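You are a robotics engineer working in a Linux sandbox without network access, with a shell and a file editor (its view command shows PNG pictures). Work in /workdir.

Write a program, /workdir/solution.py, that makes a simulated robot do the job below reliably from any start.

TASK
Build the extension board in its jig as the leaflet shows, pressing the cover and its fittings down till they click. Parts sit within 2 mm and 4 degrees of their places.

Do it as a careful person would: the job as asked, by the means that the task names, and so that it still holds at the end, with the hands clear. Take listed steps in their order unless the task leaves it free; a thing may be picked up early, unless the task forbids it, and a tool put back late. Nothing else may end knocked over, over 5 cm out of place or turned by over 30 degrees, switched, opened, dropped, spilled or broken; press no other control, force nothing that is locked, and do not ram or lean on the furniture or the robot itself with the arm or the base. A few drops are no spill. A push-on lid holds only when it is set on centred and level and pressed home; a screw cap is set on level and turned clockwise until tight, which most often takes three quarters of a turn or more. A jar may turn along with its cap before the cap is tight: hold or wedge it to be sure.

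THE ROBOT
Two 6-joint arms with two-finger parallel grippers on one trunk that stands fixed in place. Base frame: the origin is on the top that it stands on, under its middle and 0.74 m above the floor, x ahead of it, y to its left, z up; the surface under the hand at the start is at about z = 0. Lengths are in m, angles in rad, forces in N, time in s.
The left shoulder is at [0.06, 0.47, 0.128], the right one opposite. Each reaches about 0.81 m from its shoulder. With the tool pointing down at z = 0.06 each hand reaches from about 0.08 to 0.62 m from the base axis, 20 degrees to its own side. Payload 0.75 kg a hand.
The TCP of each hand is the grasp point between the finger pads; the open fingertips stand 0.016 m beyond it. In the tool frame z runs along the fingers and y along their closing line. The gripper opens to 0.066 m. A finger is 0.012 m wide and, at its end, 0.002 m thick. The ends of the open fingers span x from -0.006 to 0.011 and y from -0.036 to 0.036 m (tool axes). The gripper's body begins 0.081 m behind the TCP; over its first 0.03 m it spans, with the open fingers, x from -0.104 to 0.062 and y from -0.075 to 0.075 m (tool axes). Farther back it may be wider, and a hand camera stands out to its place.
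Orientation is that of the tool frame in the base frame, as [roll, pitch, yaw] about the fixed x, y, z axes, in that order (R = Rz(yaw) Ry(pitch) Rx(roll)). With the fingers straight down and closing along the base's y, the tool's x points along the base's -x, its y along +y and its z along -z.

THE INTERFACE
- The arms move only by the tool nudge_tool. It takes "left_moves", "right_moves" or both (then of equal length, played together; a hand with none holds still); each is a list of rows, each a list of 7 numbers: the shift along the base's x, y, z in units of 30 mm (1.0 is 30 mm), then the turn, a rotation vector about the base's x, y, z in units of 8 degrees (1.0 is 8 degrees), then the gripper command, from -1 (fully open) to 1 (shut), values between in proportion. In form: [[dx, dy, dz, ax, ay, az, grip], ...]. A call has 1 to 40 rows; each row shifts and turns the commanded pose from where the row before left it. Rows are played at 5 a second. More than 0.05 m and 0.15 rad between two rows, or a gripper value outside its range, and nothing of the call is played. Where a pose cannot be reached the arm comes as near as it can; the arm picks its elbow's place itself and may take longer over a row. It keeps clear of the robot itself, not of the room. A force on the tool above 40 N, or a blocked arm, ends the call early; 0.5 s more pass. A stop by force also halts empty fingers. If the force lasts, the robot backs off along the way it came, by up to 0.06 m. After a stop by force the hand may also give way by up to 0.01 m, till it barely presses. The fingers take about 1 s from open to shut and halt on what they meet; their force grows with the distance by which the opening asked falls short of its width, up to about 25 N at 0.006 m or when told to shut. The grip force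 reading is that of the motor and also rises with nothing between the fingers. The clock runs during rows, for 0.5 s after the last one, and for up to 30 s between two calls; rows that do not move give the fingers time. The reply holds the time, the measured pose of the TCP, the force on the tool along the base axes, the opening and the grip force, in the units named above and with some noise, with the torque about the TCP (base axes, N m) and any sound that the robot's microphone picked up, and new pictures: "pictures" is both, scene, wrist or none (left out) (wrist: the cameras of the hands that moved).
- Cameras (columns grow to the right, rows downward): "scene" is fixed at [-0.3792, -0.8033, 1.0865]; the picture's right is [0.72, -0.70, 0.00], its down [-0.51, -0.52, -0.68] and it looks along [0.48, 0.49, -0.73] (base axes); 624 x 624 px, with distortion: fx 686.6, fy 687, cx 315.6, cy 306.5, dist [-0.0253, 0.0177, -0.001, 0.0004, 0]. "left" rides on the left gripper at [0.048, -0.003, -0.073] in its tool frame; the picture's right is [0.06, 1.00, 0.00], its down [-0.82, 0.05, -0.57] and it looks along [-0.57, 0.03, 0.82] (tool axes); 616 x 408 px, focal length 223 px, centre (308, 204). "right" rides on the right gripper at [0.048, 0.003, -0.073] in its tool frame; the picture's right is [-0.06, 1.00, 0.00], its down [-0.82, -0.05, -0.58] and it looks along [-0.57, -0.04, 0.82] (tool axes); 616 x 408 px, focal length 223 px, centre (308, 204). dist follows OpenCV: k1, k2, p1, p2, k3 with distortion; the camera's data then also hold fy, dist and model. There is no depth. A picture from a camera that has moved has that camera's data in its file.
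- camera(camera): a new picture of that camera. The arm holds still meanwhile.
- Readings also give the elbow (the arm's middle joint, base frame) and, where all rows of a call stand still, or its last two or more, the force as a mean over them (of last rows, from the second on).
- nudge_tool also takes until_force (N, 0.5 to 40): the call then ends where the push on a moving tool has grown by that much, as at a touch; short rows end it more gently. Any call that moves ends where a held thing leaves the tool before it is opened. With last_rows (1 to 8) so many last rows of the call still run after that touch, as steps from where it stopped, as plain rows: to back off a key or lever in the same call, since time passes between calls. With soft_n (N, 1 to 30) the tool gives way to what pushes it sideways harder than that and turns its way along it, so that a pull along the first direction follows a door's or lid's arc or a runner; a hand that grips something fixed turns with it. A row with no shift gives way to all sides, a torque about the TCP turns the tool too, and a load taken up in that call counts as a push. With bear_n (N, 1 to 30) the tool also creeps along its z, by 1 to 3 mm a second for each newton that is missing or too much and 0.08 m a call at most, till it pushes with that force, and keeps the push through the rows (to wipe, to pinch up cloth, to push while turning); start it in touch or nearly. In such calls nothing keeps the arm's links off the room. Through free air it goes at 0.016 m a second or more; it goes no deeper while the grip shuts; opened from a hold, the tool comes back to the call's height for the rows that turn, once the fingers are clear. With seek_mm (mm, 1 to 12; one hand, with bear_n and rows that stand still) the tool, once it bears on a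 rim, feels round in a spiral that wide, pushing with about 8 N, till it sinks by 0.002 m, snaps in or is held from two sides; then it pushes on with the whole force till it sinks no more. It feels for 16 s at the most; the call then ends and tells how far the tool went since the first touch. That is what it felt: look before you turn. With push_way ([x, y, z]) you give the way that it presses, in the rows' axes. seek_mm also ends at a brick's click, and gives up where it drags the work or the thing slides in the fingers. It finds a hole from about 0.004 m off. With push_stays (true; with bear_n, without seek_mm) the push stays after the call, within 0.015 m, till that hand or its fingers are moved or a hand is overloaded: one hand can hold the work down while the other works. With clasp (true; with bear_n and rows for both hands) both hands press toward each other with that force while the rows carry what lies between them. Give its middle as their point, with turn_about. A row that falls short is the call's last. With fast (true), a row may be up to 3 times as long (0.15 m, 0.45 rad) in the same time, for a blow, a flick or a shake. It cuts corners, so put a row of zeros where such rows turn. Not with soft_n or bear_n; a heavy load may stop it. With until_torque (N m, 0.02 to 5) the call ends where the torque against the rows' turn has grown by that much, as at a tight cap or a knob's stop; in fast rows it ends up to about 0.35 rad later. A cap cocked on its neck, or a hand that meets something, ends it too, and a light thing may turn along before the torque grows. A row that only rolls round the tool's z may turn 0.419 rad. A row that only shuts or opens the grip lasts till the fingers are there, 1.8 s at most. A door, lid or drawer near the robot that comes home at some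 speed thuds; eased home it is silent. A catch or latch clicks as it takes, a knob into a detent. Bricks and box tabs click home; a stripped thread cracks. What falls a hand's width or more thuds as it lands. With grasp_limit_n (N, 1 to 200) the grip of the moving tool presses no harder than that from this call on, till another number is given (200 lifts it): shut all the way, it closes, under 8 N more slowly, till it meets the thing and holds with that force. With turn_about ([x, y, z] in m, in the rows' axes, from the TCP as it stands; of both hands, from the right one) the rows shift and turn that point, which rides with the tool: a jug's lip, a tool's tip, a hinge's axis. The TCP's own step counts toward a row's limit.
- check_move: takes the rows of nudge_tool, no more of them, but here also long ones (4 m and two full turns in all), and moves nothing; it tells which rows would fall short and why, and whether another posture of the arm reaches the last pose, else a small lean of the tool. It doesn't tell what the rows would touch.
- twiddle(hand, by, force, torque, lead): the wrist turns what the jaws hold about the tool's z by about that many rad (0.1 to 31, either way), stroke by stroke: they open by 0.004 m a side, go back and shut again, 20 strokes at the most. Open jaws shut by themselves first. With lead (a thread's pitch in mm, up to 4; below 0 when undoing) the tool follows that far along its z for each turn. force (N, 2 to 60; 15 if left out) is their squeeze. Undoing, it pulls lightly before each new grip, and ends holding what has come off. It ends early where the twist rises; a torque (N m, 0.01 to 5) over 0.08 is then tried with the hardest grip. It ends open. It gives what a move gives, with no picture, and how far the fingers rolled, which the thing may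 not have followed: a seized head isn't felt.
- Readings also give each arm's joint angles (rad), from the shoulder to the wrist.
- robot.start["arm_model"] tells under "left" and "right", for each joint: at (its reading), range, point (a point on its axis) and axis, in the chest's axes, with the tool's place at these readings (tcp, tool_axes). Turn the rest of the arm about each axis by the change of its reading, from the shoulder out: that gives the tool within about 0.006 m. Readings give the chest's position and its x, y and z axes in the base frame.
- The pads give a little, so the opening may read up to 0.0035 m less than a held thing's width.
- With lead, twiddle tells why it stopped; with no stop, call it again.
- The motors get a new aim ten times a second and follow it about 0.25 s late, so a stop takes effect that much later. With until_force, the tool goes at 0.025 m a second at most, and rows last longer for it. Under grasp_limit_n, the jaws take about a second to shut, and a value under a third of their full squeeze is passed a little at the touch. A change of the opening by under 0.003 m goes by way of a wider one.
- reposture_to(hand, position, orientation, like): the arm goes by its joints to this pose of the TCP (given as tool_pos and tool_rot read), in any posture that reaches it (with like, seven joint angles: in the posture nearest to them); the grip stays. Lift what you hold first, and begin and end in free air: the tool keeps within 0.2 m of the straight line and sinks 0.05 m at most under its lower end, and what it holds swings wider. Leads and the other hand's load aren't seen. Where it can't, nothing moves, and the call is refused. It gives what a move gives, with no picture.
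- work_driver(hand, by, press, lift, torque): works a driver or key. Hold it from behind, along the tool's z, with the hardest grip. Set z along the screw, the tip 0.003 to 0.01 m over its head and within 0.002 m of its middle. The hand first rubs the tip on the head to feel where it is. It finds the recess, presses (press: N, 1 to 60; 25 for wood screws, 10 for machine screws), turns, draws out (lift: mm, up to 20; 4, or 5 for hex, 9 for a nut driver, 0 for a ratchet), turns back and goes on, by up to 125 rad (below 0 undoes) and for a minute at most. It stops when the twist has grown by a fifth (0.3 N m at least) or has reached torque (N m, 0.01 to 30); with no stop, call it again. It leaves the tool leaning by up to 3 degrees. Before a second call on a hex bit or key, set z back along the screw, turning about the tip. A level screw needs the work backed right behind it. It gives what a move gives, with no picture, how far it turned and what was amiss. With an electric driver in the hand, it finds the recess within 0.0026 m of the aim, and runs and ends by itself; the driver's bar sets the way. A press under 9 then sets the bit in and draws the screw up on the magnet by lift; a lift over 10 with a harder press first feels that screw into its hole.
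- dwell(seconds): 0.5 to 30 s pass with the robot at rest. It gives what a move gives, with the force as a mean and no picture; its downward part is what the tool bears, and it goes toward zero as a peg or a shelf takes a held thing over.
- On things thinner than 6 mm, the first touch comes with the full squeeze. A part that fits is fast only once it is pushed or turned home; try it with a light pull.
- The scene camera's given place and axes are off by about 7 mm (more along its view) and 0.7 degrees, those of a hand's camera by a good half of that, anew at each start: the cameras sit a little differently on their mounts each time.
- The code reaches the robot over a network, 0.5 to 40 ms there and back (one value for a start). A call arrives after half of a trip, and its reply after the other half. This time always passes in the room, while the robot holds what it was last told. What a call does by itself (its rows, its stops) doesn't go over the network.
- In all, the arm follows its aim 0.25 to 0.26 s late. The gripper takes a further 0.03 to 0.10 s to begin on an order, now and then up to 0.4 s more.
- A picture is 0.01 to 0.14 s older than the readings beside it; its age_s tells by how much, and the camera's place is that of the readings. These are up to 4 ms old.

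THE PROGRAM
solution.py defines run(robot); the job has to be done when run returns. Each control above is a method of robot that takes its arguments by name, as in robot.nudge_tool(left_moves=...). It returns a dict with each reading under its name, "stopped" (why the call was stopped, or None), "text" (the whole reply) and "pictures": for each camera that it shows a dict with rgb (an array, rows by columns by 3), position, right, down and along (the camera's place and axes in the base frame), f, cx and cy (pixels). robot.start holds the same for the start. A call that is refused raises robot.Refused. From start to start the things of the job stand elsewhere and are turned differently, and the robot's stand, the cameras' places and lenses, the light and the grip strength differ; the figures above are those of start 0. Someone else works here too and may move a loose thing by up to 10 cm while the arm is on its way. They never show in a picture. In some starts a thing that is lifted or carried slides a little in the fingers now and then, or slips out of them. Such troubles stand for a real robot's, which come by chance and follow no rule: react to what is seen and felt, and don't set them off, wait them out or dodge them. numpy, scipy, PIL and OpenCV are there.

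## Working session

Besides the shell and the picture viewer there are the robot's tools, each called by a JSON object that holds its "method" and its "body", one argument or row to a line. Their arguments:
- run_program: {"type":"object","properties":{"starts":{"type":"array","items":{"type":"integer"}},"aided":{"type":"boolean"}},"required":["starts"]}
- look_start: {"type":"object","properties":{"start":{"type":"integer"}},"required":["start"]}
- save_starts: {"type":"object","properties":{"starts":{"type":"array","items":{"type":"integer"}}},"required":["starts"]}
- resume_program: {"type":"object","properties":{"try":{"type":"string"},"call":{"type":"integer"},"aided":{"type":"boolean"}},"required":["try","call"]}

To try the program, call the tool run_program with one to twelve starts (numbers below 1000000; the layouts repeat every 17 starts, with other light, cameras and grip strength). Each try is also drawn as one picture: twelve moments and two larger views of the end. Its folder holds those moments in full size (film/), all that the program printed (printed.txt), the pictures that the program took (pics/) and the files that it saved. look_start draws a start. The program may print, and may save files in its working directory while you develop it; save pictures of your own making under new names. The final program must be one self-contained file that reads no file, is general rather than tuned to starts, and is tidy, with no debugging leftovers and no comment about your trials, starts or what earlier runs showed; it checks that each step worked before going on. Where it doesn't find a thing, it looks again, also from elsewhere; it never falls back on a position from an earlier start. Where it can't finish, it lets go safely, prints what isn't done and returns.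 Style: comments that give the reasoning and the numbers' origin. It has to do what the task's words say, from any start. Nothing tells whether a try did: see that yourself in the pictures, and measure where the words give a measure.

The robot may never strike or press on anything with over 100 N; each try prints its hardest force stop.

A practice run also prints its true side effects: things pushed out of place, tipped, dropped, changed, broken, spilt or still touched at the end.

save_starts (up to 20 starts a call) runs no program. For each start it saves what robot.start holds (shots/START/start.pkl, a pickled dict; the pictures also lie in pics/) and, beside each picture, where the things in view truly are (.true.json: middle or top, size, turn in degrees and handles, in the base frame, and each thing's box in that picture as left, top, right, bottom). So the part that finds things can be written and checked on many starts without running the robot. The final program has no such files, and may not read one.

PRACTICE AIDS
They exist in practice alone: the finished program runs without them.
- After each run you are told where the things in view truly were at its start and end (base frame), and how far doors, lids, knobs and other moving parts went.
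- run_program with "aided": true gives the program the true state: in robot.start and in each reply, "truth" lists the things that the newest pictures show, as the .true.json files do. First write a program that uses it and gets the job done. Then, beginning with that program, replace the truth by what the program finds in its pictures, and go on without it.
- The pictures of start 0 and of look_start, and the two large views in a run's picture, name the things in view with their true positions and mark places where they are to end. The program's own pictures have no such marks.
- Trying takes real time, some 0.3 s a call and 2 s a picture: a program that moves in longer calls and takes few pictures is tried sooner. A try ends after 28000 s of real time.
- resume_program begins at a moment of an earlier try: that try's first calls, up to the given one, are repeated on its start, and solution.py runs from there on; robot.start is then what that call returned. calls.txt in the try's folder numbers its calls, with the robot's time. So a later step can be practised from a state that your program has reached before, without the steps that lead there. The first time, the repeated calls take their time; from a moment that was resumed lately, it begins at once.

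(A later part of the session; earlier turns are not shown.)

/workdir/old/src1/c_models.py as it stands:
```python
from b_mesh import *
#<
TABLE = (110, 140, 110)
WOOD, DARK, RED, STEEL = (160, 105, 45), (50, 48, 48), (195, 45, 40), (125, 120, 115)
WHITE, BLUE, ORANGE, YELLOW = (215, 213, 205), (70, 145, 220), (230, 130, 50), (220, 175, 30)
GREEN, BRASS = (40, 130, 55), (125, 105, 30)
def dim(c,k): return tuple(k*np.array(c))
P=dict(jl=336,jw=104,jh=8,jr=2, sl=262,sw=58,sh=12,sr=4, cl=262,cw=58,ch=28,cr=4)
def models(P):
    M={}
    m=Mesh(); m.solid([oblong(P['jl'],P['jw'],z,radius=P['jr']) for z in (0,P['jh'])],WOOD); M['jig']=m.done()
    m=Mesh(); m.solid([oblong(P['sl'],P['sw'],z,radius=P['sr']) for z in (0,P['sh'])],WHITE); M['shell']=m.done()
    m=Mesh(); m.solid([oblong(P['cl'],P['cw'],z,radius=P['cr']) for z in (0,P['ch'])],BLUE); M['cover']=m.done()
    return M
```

```bash
cd /workdir && cat src/a_geom.py src/f_arm.py src/e_kinematics.py src/g_calibration.py
```

```text
import functools
import itertools

import cv2
import numpy as np
from scipy import ndimage
from scipy.spatial.transform import Rotation

from dev import trace, tw, Logged  #dev
DEG = np.pi / 180


# ---------------------------------------------------------------------------------------------
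# Poses: 4 x 4 matrices in mm. A twist is [shift in mm, rotation vector in rad].
# ---------------------------------------------------------------------------------------------

def rot(vector):
    return cv2.Rodrigues(np.array(vector, float))[0]


def pose(place=(0, 0, 0), turn=None):
    T = np.eye(4)
    T[:3, 3] = place
    if turn is not None:
        T[:3, :3] = turn
    return T


def flat(x, y, z=0.0, yaw=0.0):
    return pose((x, y, z), rot((0, 0, yaw)))


def inv(T):
    return pose(-T[:3, :3].T @ T[:3, 3], T[:3, :3].T)


def carry(T, points):
    return np.asarray(points, float) @ T[:3, :3].T + T[:3, 3]


def rotvec(R):
    return Rotation.from_matrix(R).as_rotvec()


def from_twist(twist):
    return pose(twist[:3], rot(twist[3:6]))


def to_twist(T):
    return np.r_[T[:3, 3], rotvec(T[:3, :3])]


def adjoint(T):
    """Turns a twist given in the frame T into the same motion in T's parent frame."""
    A = np.kron(np.eye(2), T[:3, :3])
    A[:3, 3:] = np.cross(T[:3, 3], T[:3, :3], axisb=0, axisc=0)
    return A


def yaw_of(T):
    return np.arctan2(T[1, 0] - T[0, 1], T[0, 0] + T[1, 1])


def tilt_of(T):
    return np.arccos(np.clip(T[2, 2], -1, 1))


def wrap(angle):
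    return (angle + np.pi) % (2 * np.pi) - np.pi


def spread(shift, turn):
    """Covariance of a twist from standard deviations in mm and degrees."""
    return np.diag(np.r_[np.broadcast_to(shift, 3), np.broadcast_to(turn, 3) * DEG] ** 2)
from e_kinematics import *
#<
# ---------------------------------------------------------------------------------------------
# One arm. Its joints are springs with friction, so each is aimed beyond its goal by its sag and by
# what friction holds back. Rows only shift the robot's aim, so `aim` is an estimate of it, which
# every miss corrects.
# ---------------------------------------------------------------------------------------------

DESCENT = np.array([1, 1, 1, 0, -1, 1])                 # the way each joint turns in a fine approach
STIFFNESS = np.array([43, 265, 227, 78, 37, 10]) * 1e3  # N mm per rad
WIDEST = 66                                             # mm between the open fingers


class Setback(Exception):
    """A step did not go as planned; the job recovers and tries that step again."""


def sag(q):
    """How far the weight of upper arm, forearm and hand turns the joints from their aim."""
    upper, fore, hand = np.sin(np.cumsum(q[[1, 2, 4]]) + [0.2, 0, 0])
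    return np.array([0, 17 * upper + 9 * fore + 4 * hand, 12 * fore, 0, 5 * hand, 0]) / 1000


def aim_for(q, ways):
    """The aim that brings the joints to q, turning these ways. Friction grows with the load."""
    friction = np.array([4, 3, 5, 2, 1.5, 6]) / 1000 + np.abs(sag(q)) * [0, 0.45, 0.25, 0, 0, 0]
    return q - sag(q) + ways * friction


def finger_body(gap):
    return [(mesh, pose(Y * side * gap / 2)) for side, mesh in FINGERS.items()]


def carriage_corners(gap, side):
    """The bracket that joins a finger to the gripper's rail, in the tool's frame."""
    outline = ((17, -38), (25.5, -47), (29, -56), (22, -66), (-24, -66), (-19, -38))
    return np.array([[x, side * (gap / 2 + y), z] for x, z in outline for y in (4.5, 35)])


class Arm:
    def __init__(self, robot, hand):
        self.robot, self.hand = robot, hand
        self.side = 1 if hand == "left" else -1
        self.shoulder = np.array([60.0, 470 * self.side, 128])
        self.offsets = np.zeros(6)  # the true angles less the read ones
        self.ways = np.zeros(6)     # the way in which each joint has turned last
        self.opening, self.held, self.heard = WIDEST, None, ""
        self.read(robot.start)
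        self.aim = self.q - sag(self.q)
        picture = robot.start["pictures"][hand]
        axes = Rotation.from_matrix(np.transpose([picture[name] for name in ("right", "down", "along")]))
        self.mount = inv(self.tool) @ pose(1000 * np.array(picture["position"]), axes.as_matrix())

    def read(self, reply):
        turn = Rotation.from_euler("xyz", reply[self.hand + "_tool_rot"]).as_matrix()
        # The joint angles are read in coarse steps; the tool's pose gives them more finely.
        self.q = inverse(self.shoulder, pose(1000 * np.array(reply[self.hand + "_tool_pos"]), turn))
        self.gap = 1000 * reply[self.hand + "_finger_gap"]
        self.reply = reply

    def tool_at(self, q, screws=None):
        return forward(self.shoulder, q + self.offsets, screws)

    @property
    def tool(self):
        return self.tool_at(self.q)

    def carry_along(self):
        if self.held:
            thing, in_tool = self.held
            thing.T = self.tool @ in_tool

    def joints(self, T):
        """The readings at which the tool truly has this pose, with the wrist's roll wrapped."""
        return wrap(inverse(self.shoulder, T) - self.offsets)

    def spare(self, T):
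        """The least angle by which a joint could still turn at this pose; negative out of reach."""
        q = self.joints(T)
        return min((q - LOWEST).min(), (HIGHEST - q).min())

    def within_reach(self, T, reach=592):
        """The pose, drawn level toward the shoulder if the wrist would be farther than `reach`."""
        wrist = T[:3, 3] - HAND * T[:3, 2] - self.shoulder
        share = np.sqrt(max(reach ** 2 - wrist[2] ** 2, 1)) / np.hypot(*wrist[:2])
        return pose(wrist * [1, 1, 0] * min(share - 1, 0)) @ T

    def play(self, aims, rest=0, picture=False):
        """Plays one row for each aim and `rest` still ones. Sounds are added to `heard`."""
        rows, before = [], forward(self.shoulder, self.aim)
        grip = float(np.clip(1 - 2 * self.opening / WIDEST, -1, 1))
        for aim in list(aims) + [aims[-1] if len(aims) else self.aim] * rest:
            self.aim, after = aim, forward(self.shoulder, aim)
            shift, turn = (after - before)[:3, 3], rotvec(after[:3, :3] @ before[:3, :3].T)
            count = 1 + int(max(np.linalg.norm(shift) / 48, np.linalg.norm(turn) / 0.145))  # a row's limits
            rows += [np.r_[shift / 30 / count, turn / (8 * DEG) / count, grip].tolist()] * count
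            before = after
        for first in range(0, len(rows), 40):
            shown = "wrist" if picture and first + 40 >= len(rows) else "none"
            self.read(self.robot.nudge_tool(**{self.hand + "_moves": rows[first:first + 40]}, pictures=shown))
            self.carry_along()
            self.heard += " " + (self.reply.get("heard") or "")
            if self.reply["stopped"]:
                # The robot now aims at where it was stopped, and the arm settles round that.
                why = self.reply["stopped"]
                self.read(self.robot.dwell(seconds=1))
                self.aim, self.ways = self.q - sag(self.q), np.zeros(6)
                raise Setback(f"the {self.hand} arm was {why}")

    def learn(self, wanted, share):
        """Friction explains a miss of 0.02 rad at most; more than that is a touch."""
        self.aim = self.aim - share * np.clip(wrap(wanted - self.q), -0.02, 0.02)

    def follow(self, path, picture=False):
        """Moves through free air along joint angles, a row for each. It ends 2 mm or so off."""
        aims = []
        for before, q in zip([self.q, *path], path):
            self.ways = np.where(np.abs(q - before) > 0.002, np.sign(q - before), self.ways)
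            aims.append(aim_for(q, self.ways))
        self.play(aims, 1 + picture, picture)
        self.learn(path[-1], 0.3)

    def line(self, goal, step):
        """Joint angles along the straight way to a pose, `step` mm or 4 degrees apart."""
        start = self.tool
        shift, turn = (goal - start)[:3, 3], rotvec(goal[:3, :3] @ start[:3, :3].T)
        count = int(max(np.linalg.norm(shift) / step, np.linalg.norm(turn) / (4 * DEG))) + 1
        path = [self.joints(pose(start[:3, 3] + share * shift, rot(share * turn) @ start[:3, :3]))
                for share in np.arange(1, count + 1) / count]
        return np.unwrap([self.q] + path, axis=0)[1:]

    def move(self, goal, step=10, picture=False):
        self.follow(self.line(goal, step), picture)

    def home_in(self, goal, tolerance, point=FINGERTIP):
        """Brings `point` of the tool to within `tolerance` mm of its place at a pose in free air.

        Small corrections are lost in the friction, but a whole approach repeats to 0.3 mm. So the
        aim backs off upward and sideways till every joint has turned round, and comes again.
        """
        q, self.ways = self.joints(goal), DESCENT
        end = forward(self.shoulder, aim_for(q, DESCENT))
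        back = 15 * Z + 0.016 * np.cross(end[:3, 3] - self.shoulder, Z)
        for tries in range(7):
            self.play([inverse(self.shoulder, pose(share * back) @ end)
                       for share in (1, 1, 0.67, 0.42, 0.2, 0.07, 0)], 1)
            self.learn(q, 0.7)
            miss = carry(goal, point) - carry(self.tool, point)
            turn = np.linalg.norm(rotvec(goal[:3, :3] @ self.tool[:3, :3].T) * [0.5, 0.5, 1])
            trace('home', miss, turn / DEG)  #dev
            if max(np.hypot(*miss[:2]), abs(miss[2]) - 0.7, turn / (0.7 * DEG)) < tolerance + 0.04 * tries:
                break

    def lower(self, depth):
        """Goes straight down by `depth` mm and tells how many are left if something stops it.

        The aim leads by 6 mm at most, which presses with about 5 N.
        """
        top, start, asked, went = self.tool[2, 3], forward(self.shoulder, self.aim), 0, 0
        while depth - went > 0.4 and asked - went < 4.5:
            step = min(depth - went + 0.2, 6 - (asked - went))
            sunk = asked + np.linspace(0, step, int(step / 1.5) + 2)[1:]
            self.play([inverse(self.shoulder, pose(-Z * s) @ start) for s in sunk], 1)
            asked, went = asked + step, top - self.tool[2, 3]
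        return depth - went

    def pushed(self, aim, force):
        """An aim changed so that the joints' springs add a force straight down at the fingertips."""
        screws = []
        tip = carry(self.tool_at(self.q, screws), FINGERTIP)
        return aim + np.array(screws) @ np.r_[-Z, np.cross(tip, -Z)] * force / STIFFNESS

    def grip(self, opening, picture=False):
        """The fingers take a second for their whole way and may start late; a row lasts 0.2 s."""
        rows = 2 + int(5 * abs(opening - self.opening) / WIDEST)
        self.opening = opening
        self.play([], rows, picture)

    def view(self, fingers=False):
        """The picture of the last call, less what the gripper hides (but for `fingers`, its blades)."""
        view = View(self.reply["pictures"][self.hand], self.tool @ self.mount)
        view.arm, view.q = self, self.q
        mask = np.zeros(view.hidden.shape, np.uint8)
        hulls = [carriage_corners(self.gap, side) for side in FINGERS]
        if not fingers:
            hulls += [carry(place, mesh.corners) for mesh, place in finger_body(self.gap)]
        for corners in hulls:
            uv = np.clip(view.project(carry(inv(self.mount), corners)), -3000, 3000)
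            cv2.fillConvexPoly(mask, cv2.convexHull(uv.round().astype(np.int32)), 1)
        view.hidden = cv2.dilate(mask, np.ones((5, 5), np.uint8)) > 0
        return view
from d_vision import *
#<
# ---------------------------------------------------------------------------------------------
# Kinematics, with the lengths and ranges of robot.start["arm_model"]. Joint angles count from the
# upright arm, about the axes below, so that both arms share one model.
# ---------------------------------------------------------------------------------------------

X, Y, Z = np.eye(3)
UPPER_ARM, FOREARM, HAND = np.array([59.5, 0, 300]), 300, 199.7
CHAIN = ((Z, 0 * Z), (Y, UPPER_ARM), (Y, FOREARM * Z), (Z, 0 * Z), (Y, 0 * Z), (Z, HAND * Z))
# The true ranges less a margin for the sag. The wrist is kept bent, clear of its singular posture.
LOWEST = np.array([-2.9, -1.7, 0.4, -1.5, 0.15, -2.98])
HIGHEST = np.array([2.9, 1.15, 3.03, 1.5, 2.14, 2.98])
DOWN = np.diag([-1.0, 1, -1])  # fingers straight down, closing along y


def forward(shoulder, q, screws=None):
    """The tool's pose. A list given as `screws` receives each joint's twist in the base frame."""
    place, turn = shoulder, np.eye(3)
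    for (axis, link), angle in zip(CHAIN, q):
        if screws is not None:
            screws.append(np.r_[np.cross(place, turn @ axis), turn @ axis])
        turn = turn @ rot(axis * angle)
        place = place + turn @ link
    return pose(place, turn)


def inverse(shoulder, T):
    """The joint angles for a tool pose, elbow up. Out of reach, the elbow comes out straight."""
    x, y, height = T[:3, 3] - HAND * T[:3, 2] - shoulder
    upper, offset = np.linalg.norm(UPPER_ARM), np.arctan2(UPPER_ARM[0], UPPER_ARM[2])
    cosine = (x * x + y * y + height ** 2 - upper ** 2 - FOREARM ** 2) / (2 * upper * FOREARM)
    bend, waist = np.arccos(np.clip(cosine, -1, 1)), np.arctan2(y, x)
    lean = (np.arctan2(np.hypot(x, y), height)
            - np.arctan2(FOREARM * np.sin(bend), upper + FOREARM * np.cos(bend)))
    M = rot(-Y * (lean + bend)) @ rot(-Z * waist) @ T[:3, :3]
    return np.array([waist, lean - offset, bend + offset, np.arctan2(M[1, 2], M[0, 2]),
                     np.arccos(np.clip(M[2, 2], -1, 1)), np.arctan2(M[2, 1], -M[2, 0])])
from f_arm import *
#<
# ---------------------------------------------------------------------------------------------
# Calibration. The hands lie degrees from where they are read, as if each joint had an offset. The
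# offsets, the cameras' mounts and the jig's place are solved for together, from every sighting of
# the fingers, of the jig and of large things that lie level on the table.
# ---------------------------------------------------------------------------------------------

OFFSET_DOUBT = np.array([25, 12, 12, 60, 15, 35]) / 1000  # rad; adds up to the stated 2 to 6 degrees
MOUNT_DOUBT = np.r_[2.5, 2.5, 4.5, np.full(3, 0.3 * DEG)]  # the stated error of a hand camera
JITTER = spread(0.35, 0.15)                                # of a camera; what offsets cannot explain


class Calibration:
    def __init__(self, arms):
        self.arms, self.mounts, self.sightings = arms, [arm.mount for arm in arms], []
        self.prior = np.r_[np.tile(np.r_[OFFSET_DOUBT, MOUNT_DOUBT], 2), 1e3, 1e3, 10] ** -2.0
        self.state, self.covariance = np.zeros(27), np.diag(1 / self.prior)

    @property
    def jig(self):
        x, y, yaw = self.state[24:]
        return flat(x, y, 0, yaw)

    def sensitivity(self, arm, q, seen, landmark):
        """The pose of a body `seen` by a camera, and the slope of its misfit with the state."""
        screws, J, first = [], np.zeros((6, 27)), 12 * self.arms.index(arm)
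        J[:, first + 6:first + 12] = adjoint(inv(seen))
        if landmark == "fingers":
            return arm.mount @ seen, J
        T = arm.tool_at(q, screws) @ arm.mount @ seen
        J[:, first:first + 6] = adjoint(inv(T)) @ np.transpose(screws)
        if landmark == "jig":
            J[:2, 24:26], J[5, 26] = -self.jig[:2, :2].T, -1
        return T, J

    def doubt(self, view, seen, landmark=None):
        """How unsure the calibration leaves a body's pose in the camera, as a twist of the body."""
        J, A = self.sensitivity(view.arm, view.q, seen, landmark)[1], adjoint(inv(seen))
        return J @ self.covariance @ J.T + A @ JITTER @ A.T

    def add(self, view, fit, landmark):
        """Takes in a fit of the "fingers", of the "jig", or of a thing on the "table"."""
        # The fit leans on its expected pose; that is taken out again, so that nothing counts twice.
        noise = np.linalg.inv(fit.information + np.linalg.inv(spread(30, 20)))
        A = adjoint(inv(fit.T))
        seen = fit.T @ from_twist(noise @ fit.gradient)
        noise += A @ JITTER @ A.T
        if landmark == "table":
            noise += spread((1e3, 1e3, 0.3), (0.2, 0.2, 1e3))
        self.sightings.append((view.arm, view.q, seen, landmark, np.linalg.inv(noise)))
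        for fresh in (True, False):
            self.improve(fresh)
        view.camera = view.arm.tool_at(view.q) @ view.arm.mount

    def improve(self, fresh):
        """A Gauss-Newton step. Outliers count less; a `fresh` sighting is given its chance first."""
        normal, pull = np.diag(self.prior), self.prior * self.state * (np.arange(27) < 24)
        for sighting in self.sightings:
            arm, q, seen, landmark, weight = sighting
            T, J = self.sensitivity(arm, q, seen, landmark)
            nominal = {"fingers": np.eye(4), "jig": self.jig, "table": flat(*T[:2, 3], 0, yaw_of(T))}
            miss = to_twist(inv(nominal[landmark]) @ T)
            if not (fresh and sighting is self.sightings[-1]):
                weight = weight / (1 + miss @ weight @ miss / 12)
            normal, pull = normal + J.T @ weight @ J, pull + J.T @ weight @ miss
        self.covariance = np.linalg.inv(normal)
        self.state -= self.covariance @ pull
        for arm, mount, values in zip(self.arms, self.mounts, self.state[:24].reshape(2, 12)):
            arm.offsets, arm.mount = values[:6].copy(), mount @ from_twist(values[6:])
```

```bash
cd /workdir && cat src/c_models.py src/h_room.py
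```

```text
from b_mesh import *
#<
# ---------------------------------------------------------------------------------------------
# The things of the job. Each frame lies in the middle of the foot. On the board, x runs from the
# inlet to the far end and y away from the robot, as in the leaflet's view from above. Sizes are
# the parts' own, in mm. Colours are those of level faces beside a table that looks like TABLE.
# ---------------------------------------------------------------------------------------------

TABLE, WOOD, DARK = np.array([110, 140, 110]), np.array([160, 105, 52]), np.array([50, 48, 46])
WHITE, BLUE, RED = np.array([250, 248, 232]), np.array([84, 168, 235]), np.array([205, 52, 42])
GREEN, BRASS, STEEL = np.array([55, 150, 75]), np.array([110, 85, 22]), np.array([140, 155, 132])
ORANGE, YELLOW = np.array([245, 133, 45]), np.array([230, 185, 37])

JIG_TOP, SHELL_TOP, COVER_TOP = 10, 22, 50   # heights over the table once assembled
RECESS, SLOT = 8, 7                          # depth of the shell's channels and of the stand's slots
CHANNELS = {"red": -16, "green": 0, "black": 16}
WINDOWS = (-39, 7, 53, 99)
STRIP_COLOURS = {"red": RED, "green": GREEN, "black": DARK}
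TABS = {"red": -46, "green": 0, "black": 46}
LEAFLET_LEAN = 30 * DEG


def jig_mesh():
    m, top = Mesh(), JIG_TOP
    label = m.mark(oblong(50, 12, top, -70, -44.2), RED)
    m.solid([oblong(329, 109.6, z, radius=2.6) for z in (0, top)], WOOD, [label])
    m.box(14, 24, top, top + 5.5, RED, -155.3)
    stop = ((top, 0), (top + 4, 0), (top + 8, 3))  # height, and set-back of the chamfered inner side
    for x, side in itertools.product((-108, 108), (-1, 1)):
        m.solid([oblong(24, 10 - c, z, x, side * (34.7 + c / 2)) for z, c in stop], DARK)
    for end, y, width in ((1, 0, 40), (-1, -21, 12), (-1, 21, 12)):
        m.solid([oblong(10 - c, width, z, end * (136.7 + c / 2), y) for z, c in stop], DARK)
    return m.done()


def shell_mesh():
    m = Mesh()
    holes = [m.pit(oblong(19.8, 33.4, 12, -92), RECESS, 0.8 * WHITE, 0.7 * WHITE)]
    for name, y in CHANNELS.items():
        holes.append(m.pit(oblong(177.4, 6.4, 12, 30, y), RECESS, 0.8 * WHITE, 0.58 * WHITE))
        holes.append(m.mark(oblong(9, 9, 12, -67.1, y), STRIP_COLOURS[name]))
    m.solid([oblong(262, 58, z, radius=3.2) for z in (0, 12)], WHITE, holes)
    m.box(3, 21.6, 2, 12, DARK, -132.5)
    for x, y in itertools.product((-124.7, 124.7), (-22.1, 22.1)):
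        m.solid([circle(r, z, x, y, 8) for r, z in ((2.8, 12), (2.8, 18.5), (1, 22))], WHITE)
    return m.done()


def cover_mesh():
    m = Mesh()
    holes = [oblong(35.2, 39.3, 28, x) for x in WINDOWS] + [oblong(15.2, 23.2, 28, -79)]
    holes += [circle(4.5, 28, -109, 13.5), circle(5.5, 28, -109, -13.5)]
    m.solid([oblong(262, 58, z, radius=3.4) for z in (0, 28)], BLUE,
            [m.pit(hole, 4, 0.5 * BLUE) for hole in holes])
    m.pit(oblong(252, 50, 24), 23.9, 0.25 * BLUE, 0.45 * TABLE)
    return m.done()


def strip_mesh(name):
    m = Mesh()
    m.box(176, 5.3, 0, 8, STRIP_COLOURS[name])
    m.box(174, 2.6, 8, 10.5, BRASS)
    for x in WINDOWS:
        m.box(9.5, 6, 8, 13.3, BRASS, x - 30)
    m.box(16, 8, 8, 23, STRIP_COLOURS[name], TABS[name])
    return m.done()


def terminal_mesh():
    m = Mesh()
    screws = [m.mark(circle(3, 19, x, y, 10), 1.45 * BRASS) for x in (-4.5, 4.5) for y in (-10, 0, 10)]
    m.solid([oblong(18, 32, z) for z in (0, 19)], ORANGE, screws)
    return m.done()


def socket_mesh():
    m = Mesh()
    holes = [m.mark(circle(r, 19, x, y, 12), 0.7 * DARK)
             for r, x, y in ((3.9, 0, 11.2), (2.9, -9.5, -11), (2.9, 9.5, -11))]
    m.box(34, 38, 0, 11, 0.6 * WHITE)
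    m.solid([oblong(39.6, 45.6, z, radius=2.5) for z in (11, 19)], WHITE, holes)
    return m.done()


def switch_mesh():
    m = Mesh()
    m.box(14, 22, 0, 11, DARK)
    m.box(19, 28, 11, 18.8, DARK)
    rocker = oblong(13, 20.7, 20.8)
    rocker[:, 2] += 1.2 * np.sign(rocker[:, 1])
    m.solid([oblong(13, 20.7, 18.8), rocker], RED)
    return m.done()


def turned_mesh(stem, head, colour):
    m = Mesh()
    m.solid([circle(stem, z) for z in (0, head[0][1])], STEEL)
    m.solid([circle(r, z) for r, z in head], colour)
    return m.done()


def stand_mesh():
    m = Mesh()
    slots = [m.pit(oblong(179.4, 7.2, 12, 0, y), SLOT, 0.7 * WOOD, 0.45 * WOOD) for y in (-33, 0, 33)]
    m.solid([oblong(200, 100, z, radius=3) for z in (0, 12)], WOOD, slots)
    return m.done()


def block_mesh():
    m = Mesh()
    holes = [m.mark(circle(5, 14, x, 0, 12), 0.25 * WOOD) for x in (-22, 22)]
    m.solid([oblong(90, 40, z, radius=3) for z in (0, 14)], WOOD, holes)
    return m.done()


def leaflet_mesh():
    """The easel's face with its two large drawings. Its frame lies in the middle of the front edge."""
    m = Mesh()

    def leaning(outline):
        return np.array([[x, y * np.sin(LEAFLET_LEAN), y * np.cos(LEAFLET_LEAN)] for x, y, *_ in outline])

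    jigs = leaning(oblong(181, 62, 0, 102, 47)), leaning([(-175, 60), (-52, 13), (-20, 36), (-150, 86)])
    boards = leaning(oblong(146, 35, 0, 102, 47)), leaning([(-152, 60), (-56, 27), (-41, 41), (-142, 79)])
    for jig, board in zip(jigs, boards):
        m.face(jig, 0.75 * WOOD, [m.mark(board, 0.7 * BLUE)])
    m.face(leaning(oblong(420, 306, 0, 0, 153)), 0.85 * WHITE, jigs)
    return m.done()


def finger_mesh(side):
    """A finger's blade in the tool's frame, with the inner side of its tip at y = 0."""
    m, rings = Mesh(), []
    for z, front, back, inner, outer in ((-43, 20.4, -22.3, 5.9, 27.5), (15, 9.0, -0.9, -0.1, 1.7)):
        ring = np.array([[front, outer, z], [back, outer, z], [back, inner, z], [front, inner, z]])
        rings.append((ring * [1, side, 1])[::side])
    m.solid(rings, 0.6 * DARK)
    m.done().sharp[:] = False  # its dark faces cannot be told apart: only the outline is of use
    return m


FINGERS = {side: finger_mesh(side) for side in (1, -1)}
FINGERTIP = np.array([4.0, 0, 15.5])  # midway between the middles of both tips, in the tool's frame


class Kind:
    """What is known about one sort of thing.

    grips: (turn of the closing line from the part's y, width there); grip_at: where the fingertips
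    go; slide: how far along x the grip may be moved; turns: turns about z that leave it the same;
    depth: how far it goes into its place; clicks: whether it has to be pressed home.
    """

    def __init__(self, name, mesh, grips=(), grip_at=(0, 0, 0), slide=0, turns=1, depth=0, clicks=False):
        self.name, self.mesh, self.grips, self.grip_at = name, mesh, grips, np.array(grip_at, float)
        self.slide, self.turns, self.depth, self.clicks = slide, turns, depth, clicks
        self.body = [(mesh, np.eye(4))]
        self.top = mesh.high[2]
        self.radius = np.linalg.norm(np.maximum(mesh.high, -mesh.low)[:2])


QUARTER = np.pi / 2
ROUND = 12  # a round part is tried at this many turns
JIG, LEAFLET = Kind("jig", jig_mesh()), Kind("leaflet", leaflet_mesh())
STAND, BLOCK = Kind("strip stand", stand_mesh(), turns=2), Kind("small parts stand", block_mesh(), turns=2)
# The fingertips stay 1 to 3 mm over whatever the part comes to rest in.
SHELL = Kind("shell", shell_mesh(), [(0, 58)], (0, 0, 3), slide=40, depth=8)
COVER = Kind("cover", cover_mesh(), [(0, 58)], (0, 0, 11), slide=40, depth=10, clicks=True)
STRIPS = {name: Kind(name + " strip", strip_mesh(name), [(0, 8)], (TABS[name], 0, 14.5),
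                     turns=1 if TABS[name] else 2, depth=RECESS) for name in CHANNELS}
TERMINAL = Kind("terminal block", terminal_mesh(), [(0, 32), (QUARTER, 18)], (0, 0, 9.5),
                turns=2, depth=RECESS)
SOCKET = Kind("socket", socket_mesh(), [(0, 46), (QUARTER, 40)], (0, 0, 11), depth=11, clicks=True)
SWITCH = Kind("switch", switch_mesh(), [(0, 28), (QUARTER, 19)], (0, 0, 11), depth=11, clicks=True)
LENS = Kind("pilot lens", turned_mesh(3.8, ((6, 9), (6, 18), (4, 20.7)), YELLOW),
            [(k * np.pi / 6, 12) for k in range(6)], (0, 0, 9), turns=ROUND, depth=9, clicks=True)
FUSE = Kind("fuse holder", turned_mesh(4.8, ((7, 9), (7, 21.3)), DARK),
            [(k * np.pi / 6, 14) for k in range(6)], (0, 0, 9), turns=ROUND, depth=9, clicks=True)

# The leaflet's steps in their order: each part with its place in the jig's frame.
STEPS = ([(SHELL, flat(0, 0, JIG_TOP))]
         + [(STRIPS[name], flat(30, y, SHELL_TOP - RECESS)) for name, y in CHANNELS.items()]
         + [(TERMINAL, flat(-92, 0, SHELL_TOP - RECESS)), (COVER, flat(0, 0, SHELL_TOP))]
         + [(kind, flat(x, y, COVER_TOP - kind.depth)) for kind, x, y in
            [(SOCKET, x, 0) for x in WINDOWS] + [(SWITCH, -79, 0), (LENS, -109, 13.5), (FUSE, -109, -13.5)]])
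# Large things are sought first, so that no piece of them is taken for a small one.
SOUGHT = (LEAFLET, JIG, STAND, COVER, SHELL, BLOCK, SOCKET, TERMINAL, *STRIPS.values(), SWITCH, LENS, FUSE)
COUNTS = {kind: len(WINDOWS) if kind is SOCKET else 1 for kind in SOUGHT}
from g_calibration import *
#<
# ---------------------------------------------------------------------------------------------
# The room as boxes, the hand as points, and the choice of grasps and ways that keep them apart.
# ---------------------------------------------------------------------------------------------

NEAR = 20       # mm beyond which an obstacle is of no concern
CRUISE = 40     # least height of a travelling hand: over any loose part, wherever it was put
LET_GO = 6      # mm by which the fingers open to leave a part in its place
# What stands of the robot on the table, as (x, y, radius, height): the mast, and for each arm its
# base plate and column.
FIXTURES = ((0, 0, 58, 110), (-25, 0, 57, 600),
            (40, 470, 108, 24), (60, 470, 72, 180), (40, -470, 108, 24), (60, -470, 72, 180))


class Thing:
    """One object with its best known pose."""

    def __init__(self, rest, T):
        self.kind, self.rest, self.T = rest.kind, rest, T
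        self.sighting = None     # the best one: (arm, joint angles, pose in the camera)
        self.distance = np.inf   # from which that was taken
        self.merit = 0           # how well it has matched at best
        self.lead = 0            # by how much its present turn has matched better than any other
        self.seat = None         # its pose in the jig's frame, once it is built in


def box_points(low, high, spacing):
    """Points on the edges and faces of a box."""
    axes = [np.linspace(a, b, int((b - a) / spacing) + 2) for a, b in zip(low, high)]
    points = np.stack(np.meshgrid(*axes), -1).reshape(-1, 3)
    return points[((points == low) | (points == high)).any(1)]


# The gripper's rail, its two camera brackets and the wrist, within the stated outline.
GRIPPER = np.vstack([box_points(low, high, 22) for low, high in (
    ((-28, -76, -111), (28, 76, -66)), ((-104, -26, -125), (64, 26, -72)), ((-45, -45, -230), (45, 45, -125)))])


def hand_points(gap):
    points = [GRIPPER]
    for side, (mesh, place) in zip(FINGERS, finger_body(gap)):
        root, tip = carry(place, mesh.faces[0][0][::-1]), carry(place, mesh.faces[-1][0])
        for share in (0, 0.07, 0.14, 0.22, 0.31, 0.42, 0.55, 0.75, 1):
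            ring = tip + share * (root - tip)
            points += [ring, (ring + np.roll(ring, 1, 0)) / 2]
        points.append(carriage_corners(gap, side))
    return np.vstack(points)


def load_points(kind):
    return box_points(kind.mesh.low, kind.mesh.high, 14)


class Room:
    def __init__(self):
        self.things = []

    @staticmethod
    def holds(points, margin=0):
        """Whether these points lie on the stretch of table that the arms serve."""
        return (np.abs(points[:, 0] - 320) < 350 + margin) & (np.abs(points[:, 1]) < 740 + margin)

    def loose(self, kind):
        return [thing for thing in self.things if thing.kind is kind and thing.seat is None]

    def built(self):
        return [thing for thing in self.things if thing.seat is not None]

    def height(self, points, kind):
        """The height at which a part's foot would rest at these points."""
        height = np.zeros(len(points))
        for thing in self.things if kind.radius < 100 and kind.grips else ():
            if thing.kind in (STAND, BLOCK) or thing.kind in (JIG, SHELL, COVER) and thing.seat is not None:
                low, high = thing.kind.mesh.blocks[0]
                local = carry(inv(thing.T), points[:, :3])[:, :2]
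                over = ((local > low[:2]) & (local < high[:2])).all(1)
                sunk = (SLOT if thing.kind is STAND and kind in STRIPS.values()
                        else kind.depth if thing.kind is BLOCK and kind.turns == ROUND else 0)
                height[over] = np.maximum(height[over], thing.T[2, 3] + high[2] - sunk)
        return height

    def obstacles(self, skip=()):
        """Boxes, some with rounded upright edges: (pose of the middle, half size, rounding)."""
        boxes = [(flat(x, y), (0, 0, height), radius) for x, y, radius, height in FIXTURES]
        for thing in self.things:
            if thing.kind is LEAFLET:  # its leaning face and its prop, 8 mm thicker than they are
                face = thing.T @ pose(turn=rot(-X * LEAFLET_LEAN))
                boxes += [(face @ pose((0, 5, 153)), (218, 13, 161), 0),
                          (thing.T @ pose((0, 140, 0)), (218, 61, 150), 0)]
            elif thing not in skip:
                boxes += [(thing.T @ pose((low + high) / 2), (high - low) / 2, 0)
                          for low, high in thing.kind.mesh.blocks]
        return Obstacles(boxes)


class Obstacles:
    def __init__(self, boxes):
        poses, self.halves, self.roundings = (np.array(column, float) for column in zip(*boxes))
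        self.turns, self.middles = poses[:, :3, :3], poses[:, :3, 3]
        self.extents = np.einsum("bij,bj->bi", np.abs(self.turns), self.halves) + NEAR + self.roundings[:, None]

    def gaps(self, points):
        """The points' least distance from the table and from each box near them."""
        gaps, low, high = [points[:, 2].min()], points.min(0), points.max(0)
        for b in np.flatnonzero(((self.middles - self.extents < high) & (self.middles + self.extents > low)).all(1)):
            near = points[(np.abs(points - self.middles[b]) < self.extents[b]).all(1)]
            if len(near):
                out = np.abs((near - self.middles[b]) @ self.turns[b]) - self.halves[b]
                side = (np.hypot(*np.maximum(out[:, :2], 0).T) + np.minimum(out[:, :2].max(1), 0)
                        - self.roundings[b])
                out = np.c_[side, out[:, 2]]
                gaps.append((np.hypot(*np.maximum(out, 0).T) + np.minimum(out.max(1), 0)).min())
        return np.array(gaps)

    def crowding(self, points):
        """A cost that is slight for gaps over 4 mm and grows steeply as they close."""
        return np.exp(np.minimum((2 - self.gaps(points)) / 1.2, 12)).sum()


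def raised(T, height):
    return pose(Z * height) @ T


def joint_path(arm, corners):
    """Joint angles through these postures, in rows of at most 25 mm and 0.11 rad."""
    path = []
    for a, b in zip(corners, corners[1:]):
        poses = [arm.tool_at(a + share * (b - a)) for share in np.linspace(0, 1, 5)]
        steps = np.array([to_twist(inv(p) @ q) for p, q in zip(poses, poses[1:])])
        count = int(4 * max(np.linalg.norm(steps[:, :3], axis=1).max() / 25,
                            np.linalg.norm(steps[:, 3:], axis=1).max() / 0.11)) + 1
        path += [a + (b - a) * k / count for k in range(1, count + 1)]
    return path


def plan_way(arm, goal, obstacles, points):
    """The shortest of many ways to a pose that keeps `points` of the tool 15 mm off everything."""
    start, end, random = arm.tool, arm.joints(goal), np.random.default_rng(0)

    def clearance(path):
        cloud = np.vstack([carry(arm.tool_at(q), points) for q in path])
        return min(obstacles.gaps(cloud).min(), cloud[:, 2].min() - CRUISE + 15)

    wanted = min(15, clearance([arm.q, end]) - 2)
    ways = [[arm.q, end]]
    for rise in np.arange(0, 200, 12):
        level = min(start[2, 3], goal[2, 3]) + rise
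        up, down = (arm.joints(arm.within_reach(raised(T, max(level - T[2, 3], 0)))) for T in (start, goal))
        up[5] = arm.q[5] + wrap(up[5] - arm.q[5])
        ways.append([arm.q, up, down, end])
        for _ in range(12):
            # Detours, with the wrist's roll done early, late or at a spot where a long part has room.
            waist = (up[0] + down[0]) / 2 + random.uniform(-1, 1) * (abs(up[0] - down[0]) / 2 + 0.3)
            place = arm.shoulder * [1, 1, 0] + rot(Z * waist) @ [random.uniform(190, 520), 0, level]
            via = arm.joints(arm.within_reach(pose(place, DOWN)))
            rolls = [np.r_[via[:5], up[5] + share * (down[5] - up[5])]
                     for share in np.sort(np.clip(random.uniform(-0.7, 1.7, 2), 0, 1))]
            ways.append([arm.q, up, *rolls, down, end])

    def length(corners):
        return np.linalg.norm(np.diff([arm.tool_at(q)[:3, 3] for q in corners], axis=0) * [1, 1, 2], axis=1).sum()

    best = (-np.inf, None)
    for corners in sorted(ways, key=length):
        path = joint_path(arm, corners)
        room = clearance(path)
        if room >= wanted:
            return path
        best = max(best, (room, path), key=lambda entry: entry[0])
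    if best[0] < min(wanted, 3):
        raise Setback(f"the {arm.hand} arm has no clear way")
    return best[1]


class Grasp:
    """One way to hold a part: `tool` is the tool's pose in the part's frame."""

    def __init__(self, kind, turn, width, lean, slide):
        self.width, self.cost = width, (lean / (12 * DEG)) ** 2 + (slide / 35) ** 2
        tips = kind.grip_at + X * slide + Z * 5 * abs(np.sin(lean))  # a leaning tip's corner hangs lower
        self.tool = pose(tips, rot(Z * turn) @ rot(Y * lean) @ DOWN) @ pose(-FINGERTIP)


def grasps_of(kind):
    slides = np.array([0, -0.5, 0.5, -1, 1]) * kind.slide if kind.slide else [0]
    return [Grasp(kind, turn + flip, width, lean * DEG, slide) for turn, width in kind.grips
            for flip in (0, np.pi) for lean in range(-36, 37, 6) for slide in slides]


def strain(arm, T):
    """A cost for working near a joint's end, here and 30 mm higher; infinite out of reach."""
    spare = min(arm.spare(T), arm.spare(raised(T, 30)))
    return np.inf if spare < 0.03 else 0.06 / spare


def plan_transfer(arms, thing, targets, obstacles):
    """The best (cost, arm, grasp, opening, target) to bring a thing to one of `targets`."""
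    options = []
    for arm, grasp in itertools.product(arms, grasps_of(thing.kind)):
        cost = grasp.cost + strain(arm, thing.T @ grasp.tool)
        if cost < np.inf:
            options += [(cost + strain(arm, T @ grasp.tool), arm, grasp, T) for T in targets]
    best = (np.inf,)
    for cost, arm, grasp, T in sorted(options, key=lambda option: option[0]):
        if cost >= best[0]:
            break
        cost += obstacles.crowding(carry(raised(T, 2.5 * thing.kind.clicks) @ grasp.tool, hand_points(grasp.width + LET_GO)))
        for extra, penalty in ((12, 0), (7, 0.7)):
            opening = min(grasp.width + extra, WIDEST)
            total = cost + penalty + obstacles.crowding(carry(thing.T @ grasp.tool, hand_points(opening)))
            if total < best[0]:
                best = (total, arm, grasp, opening, T)
    return best
```

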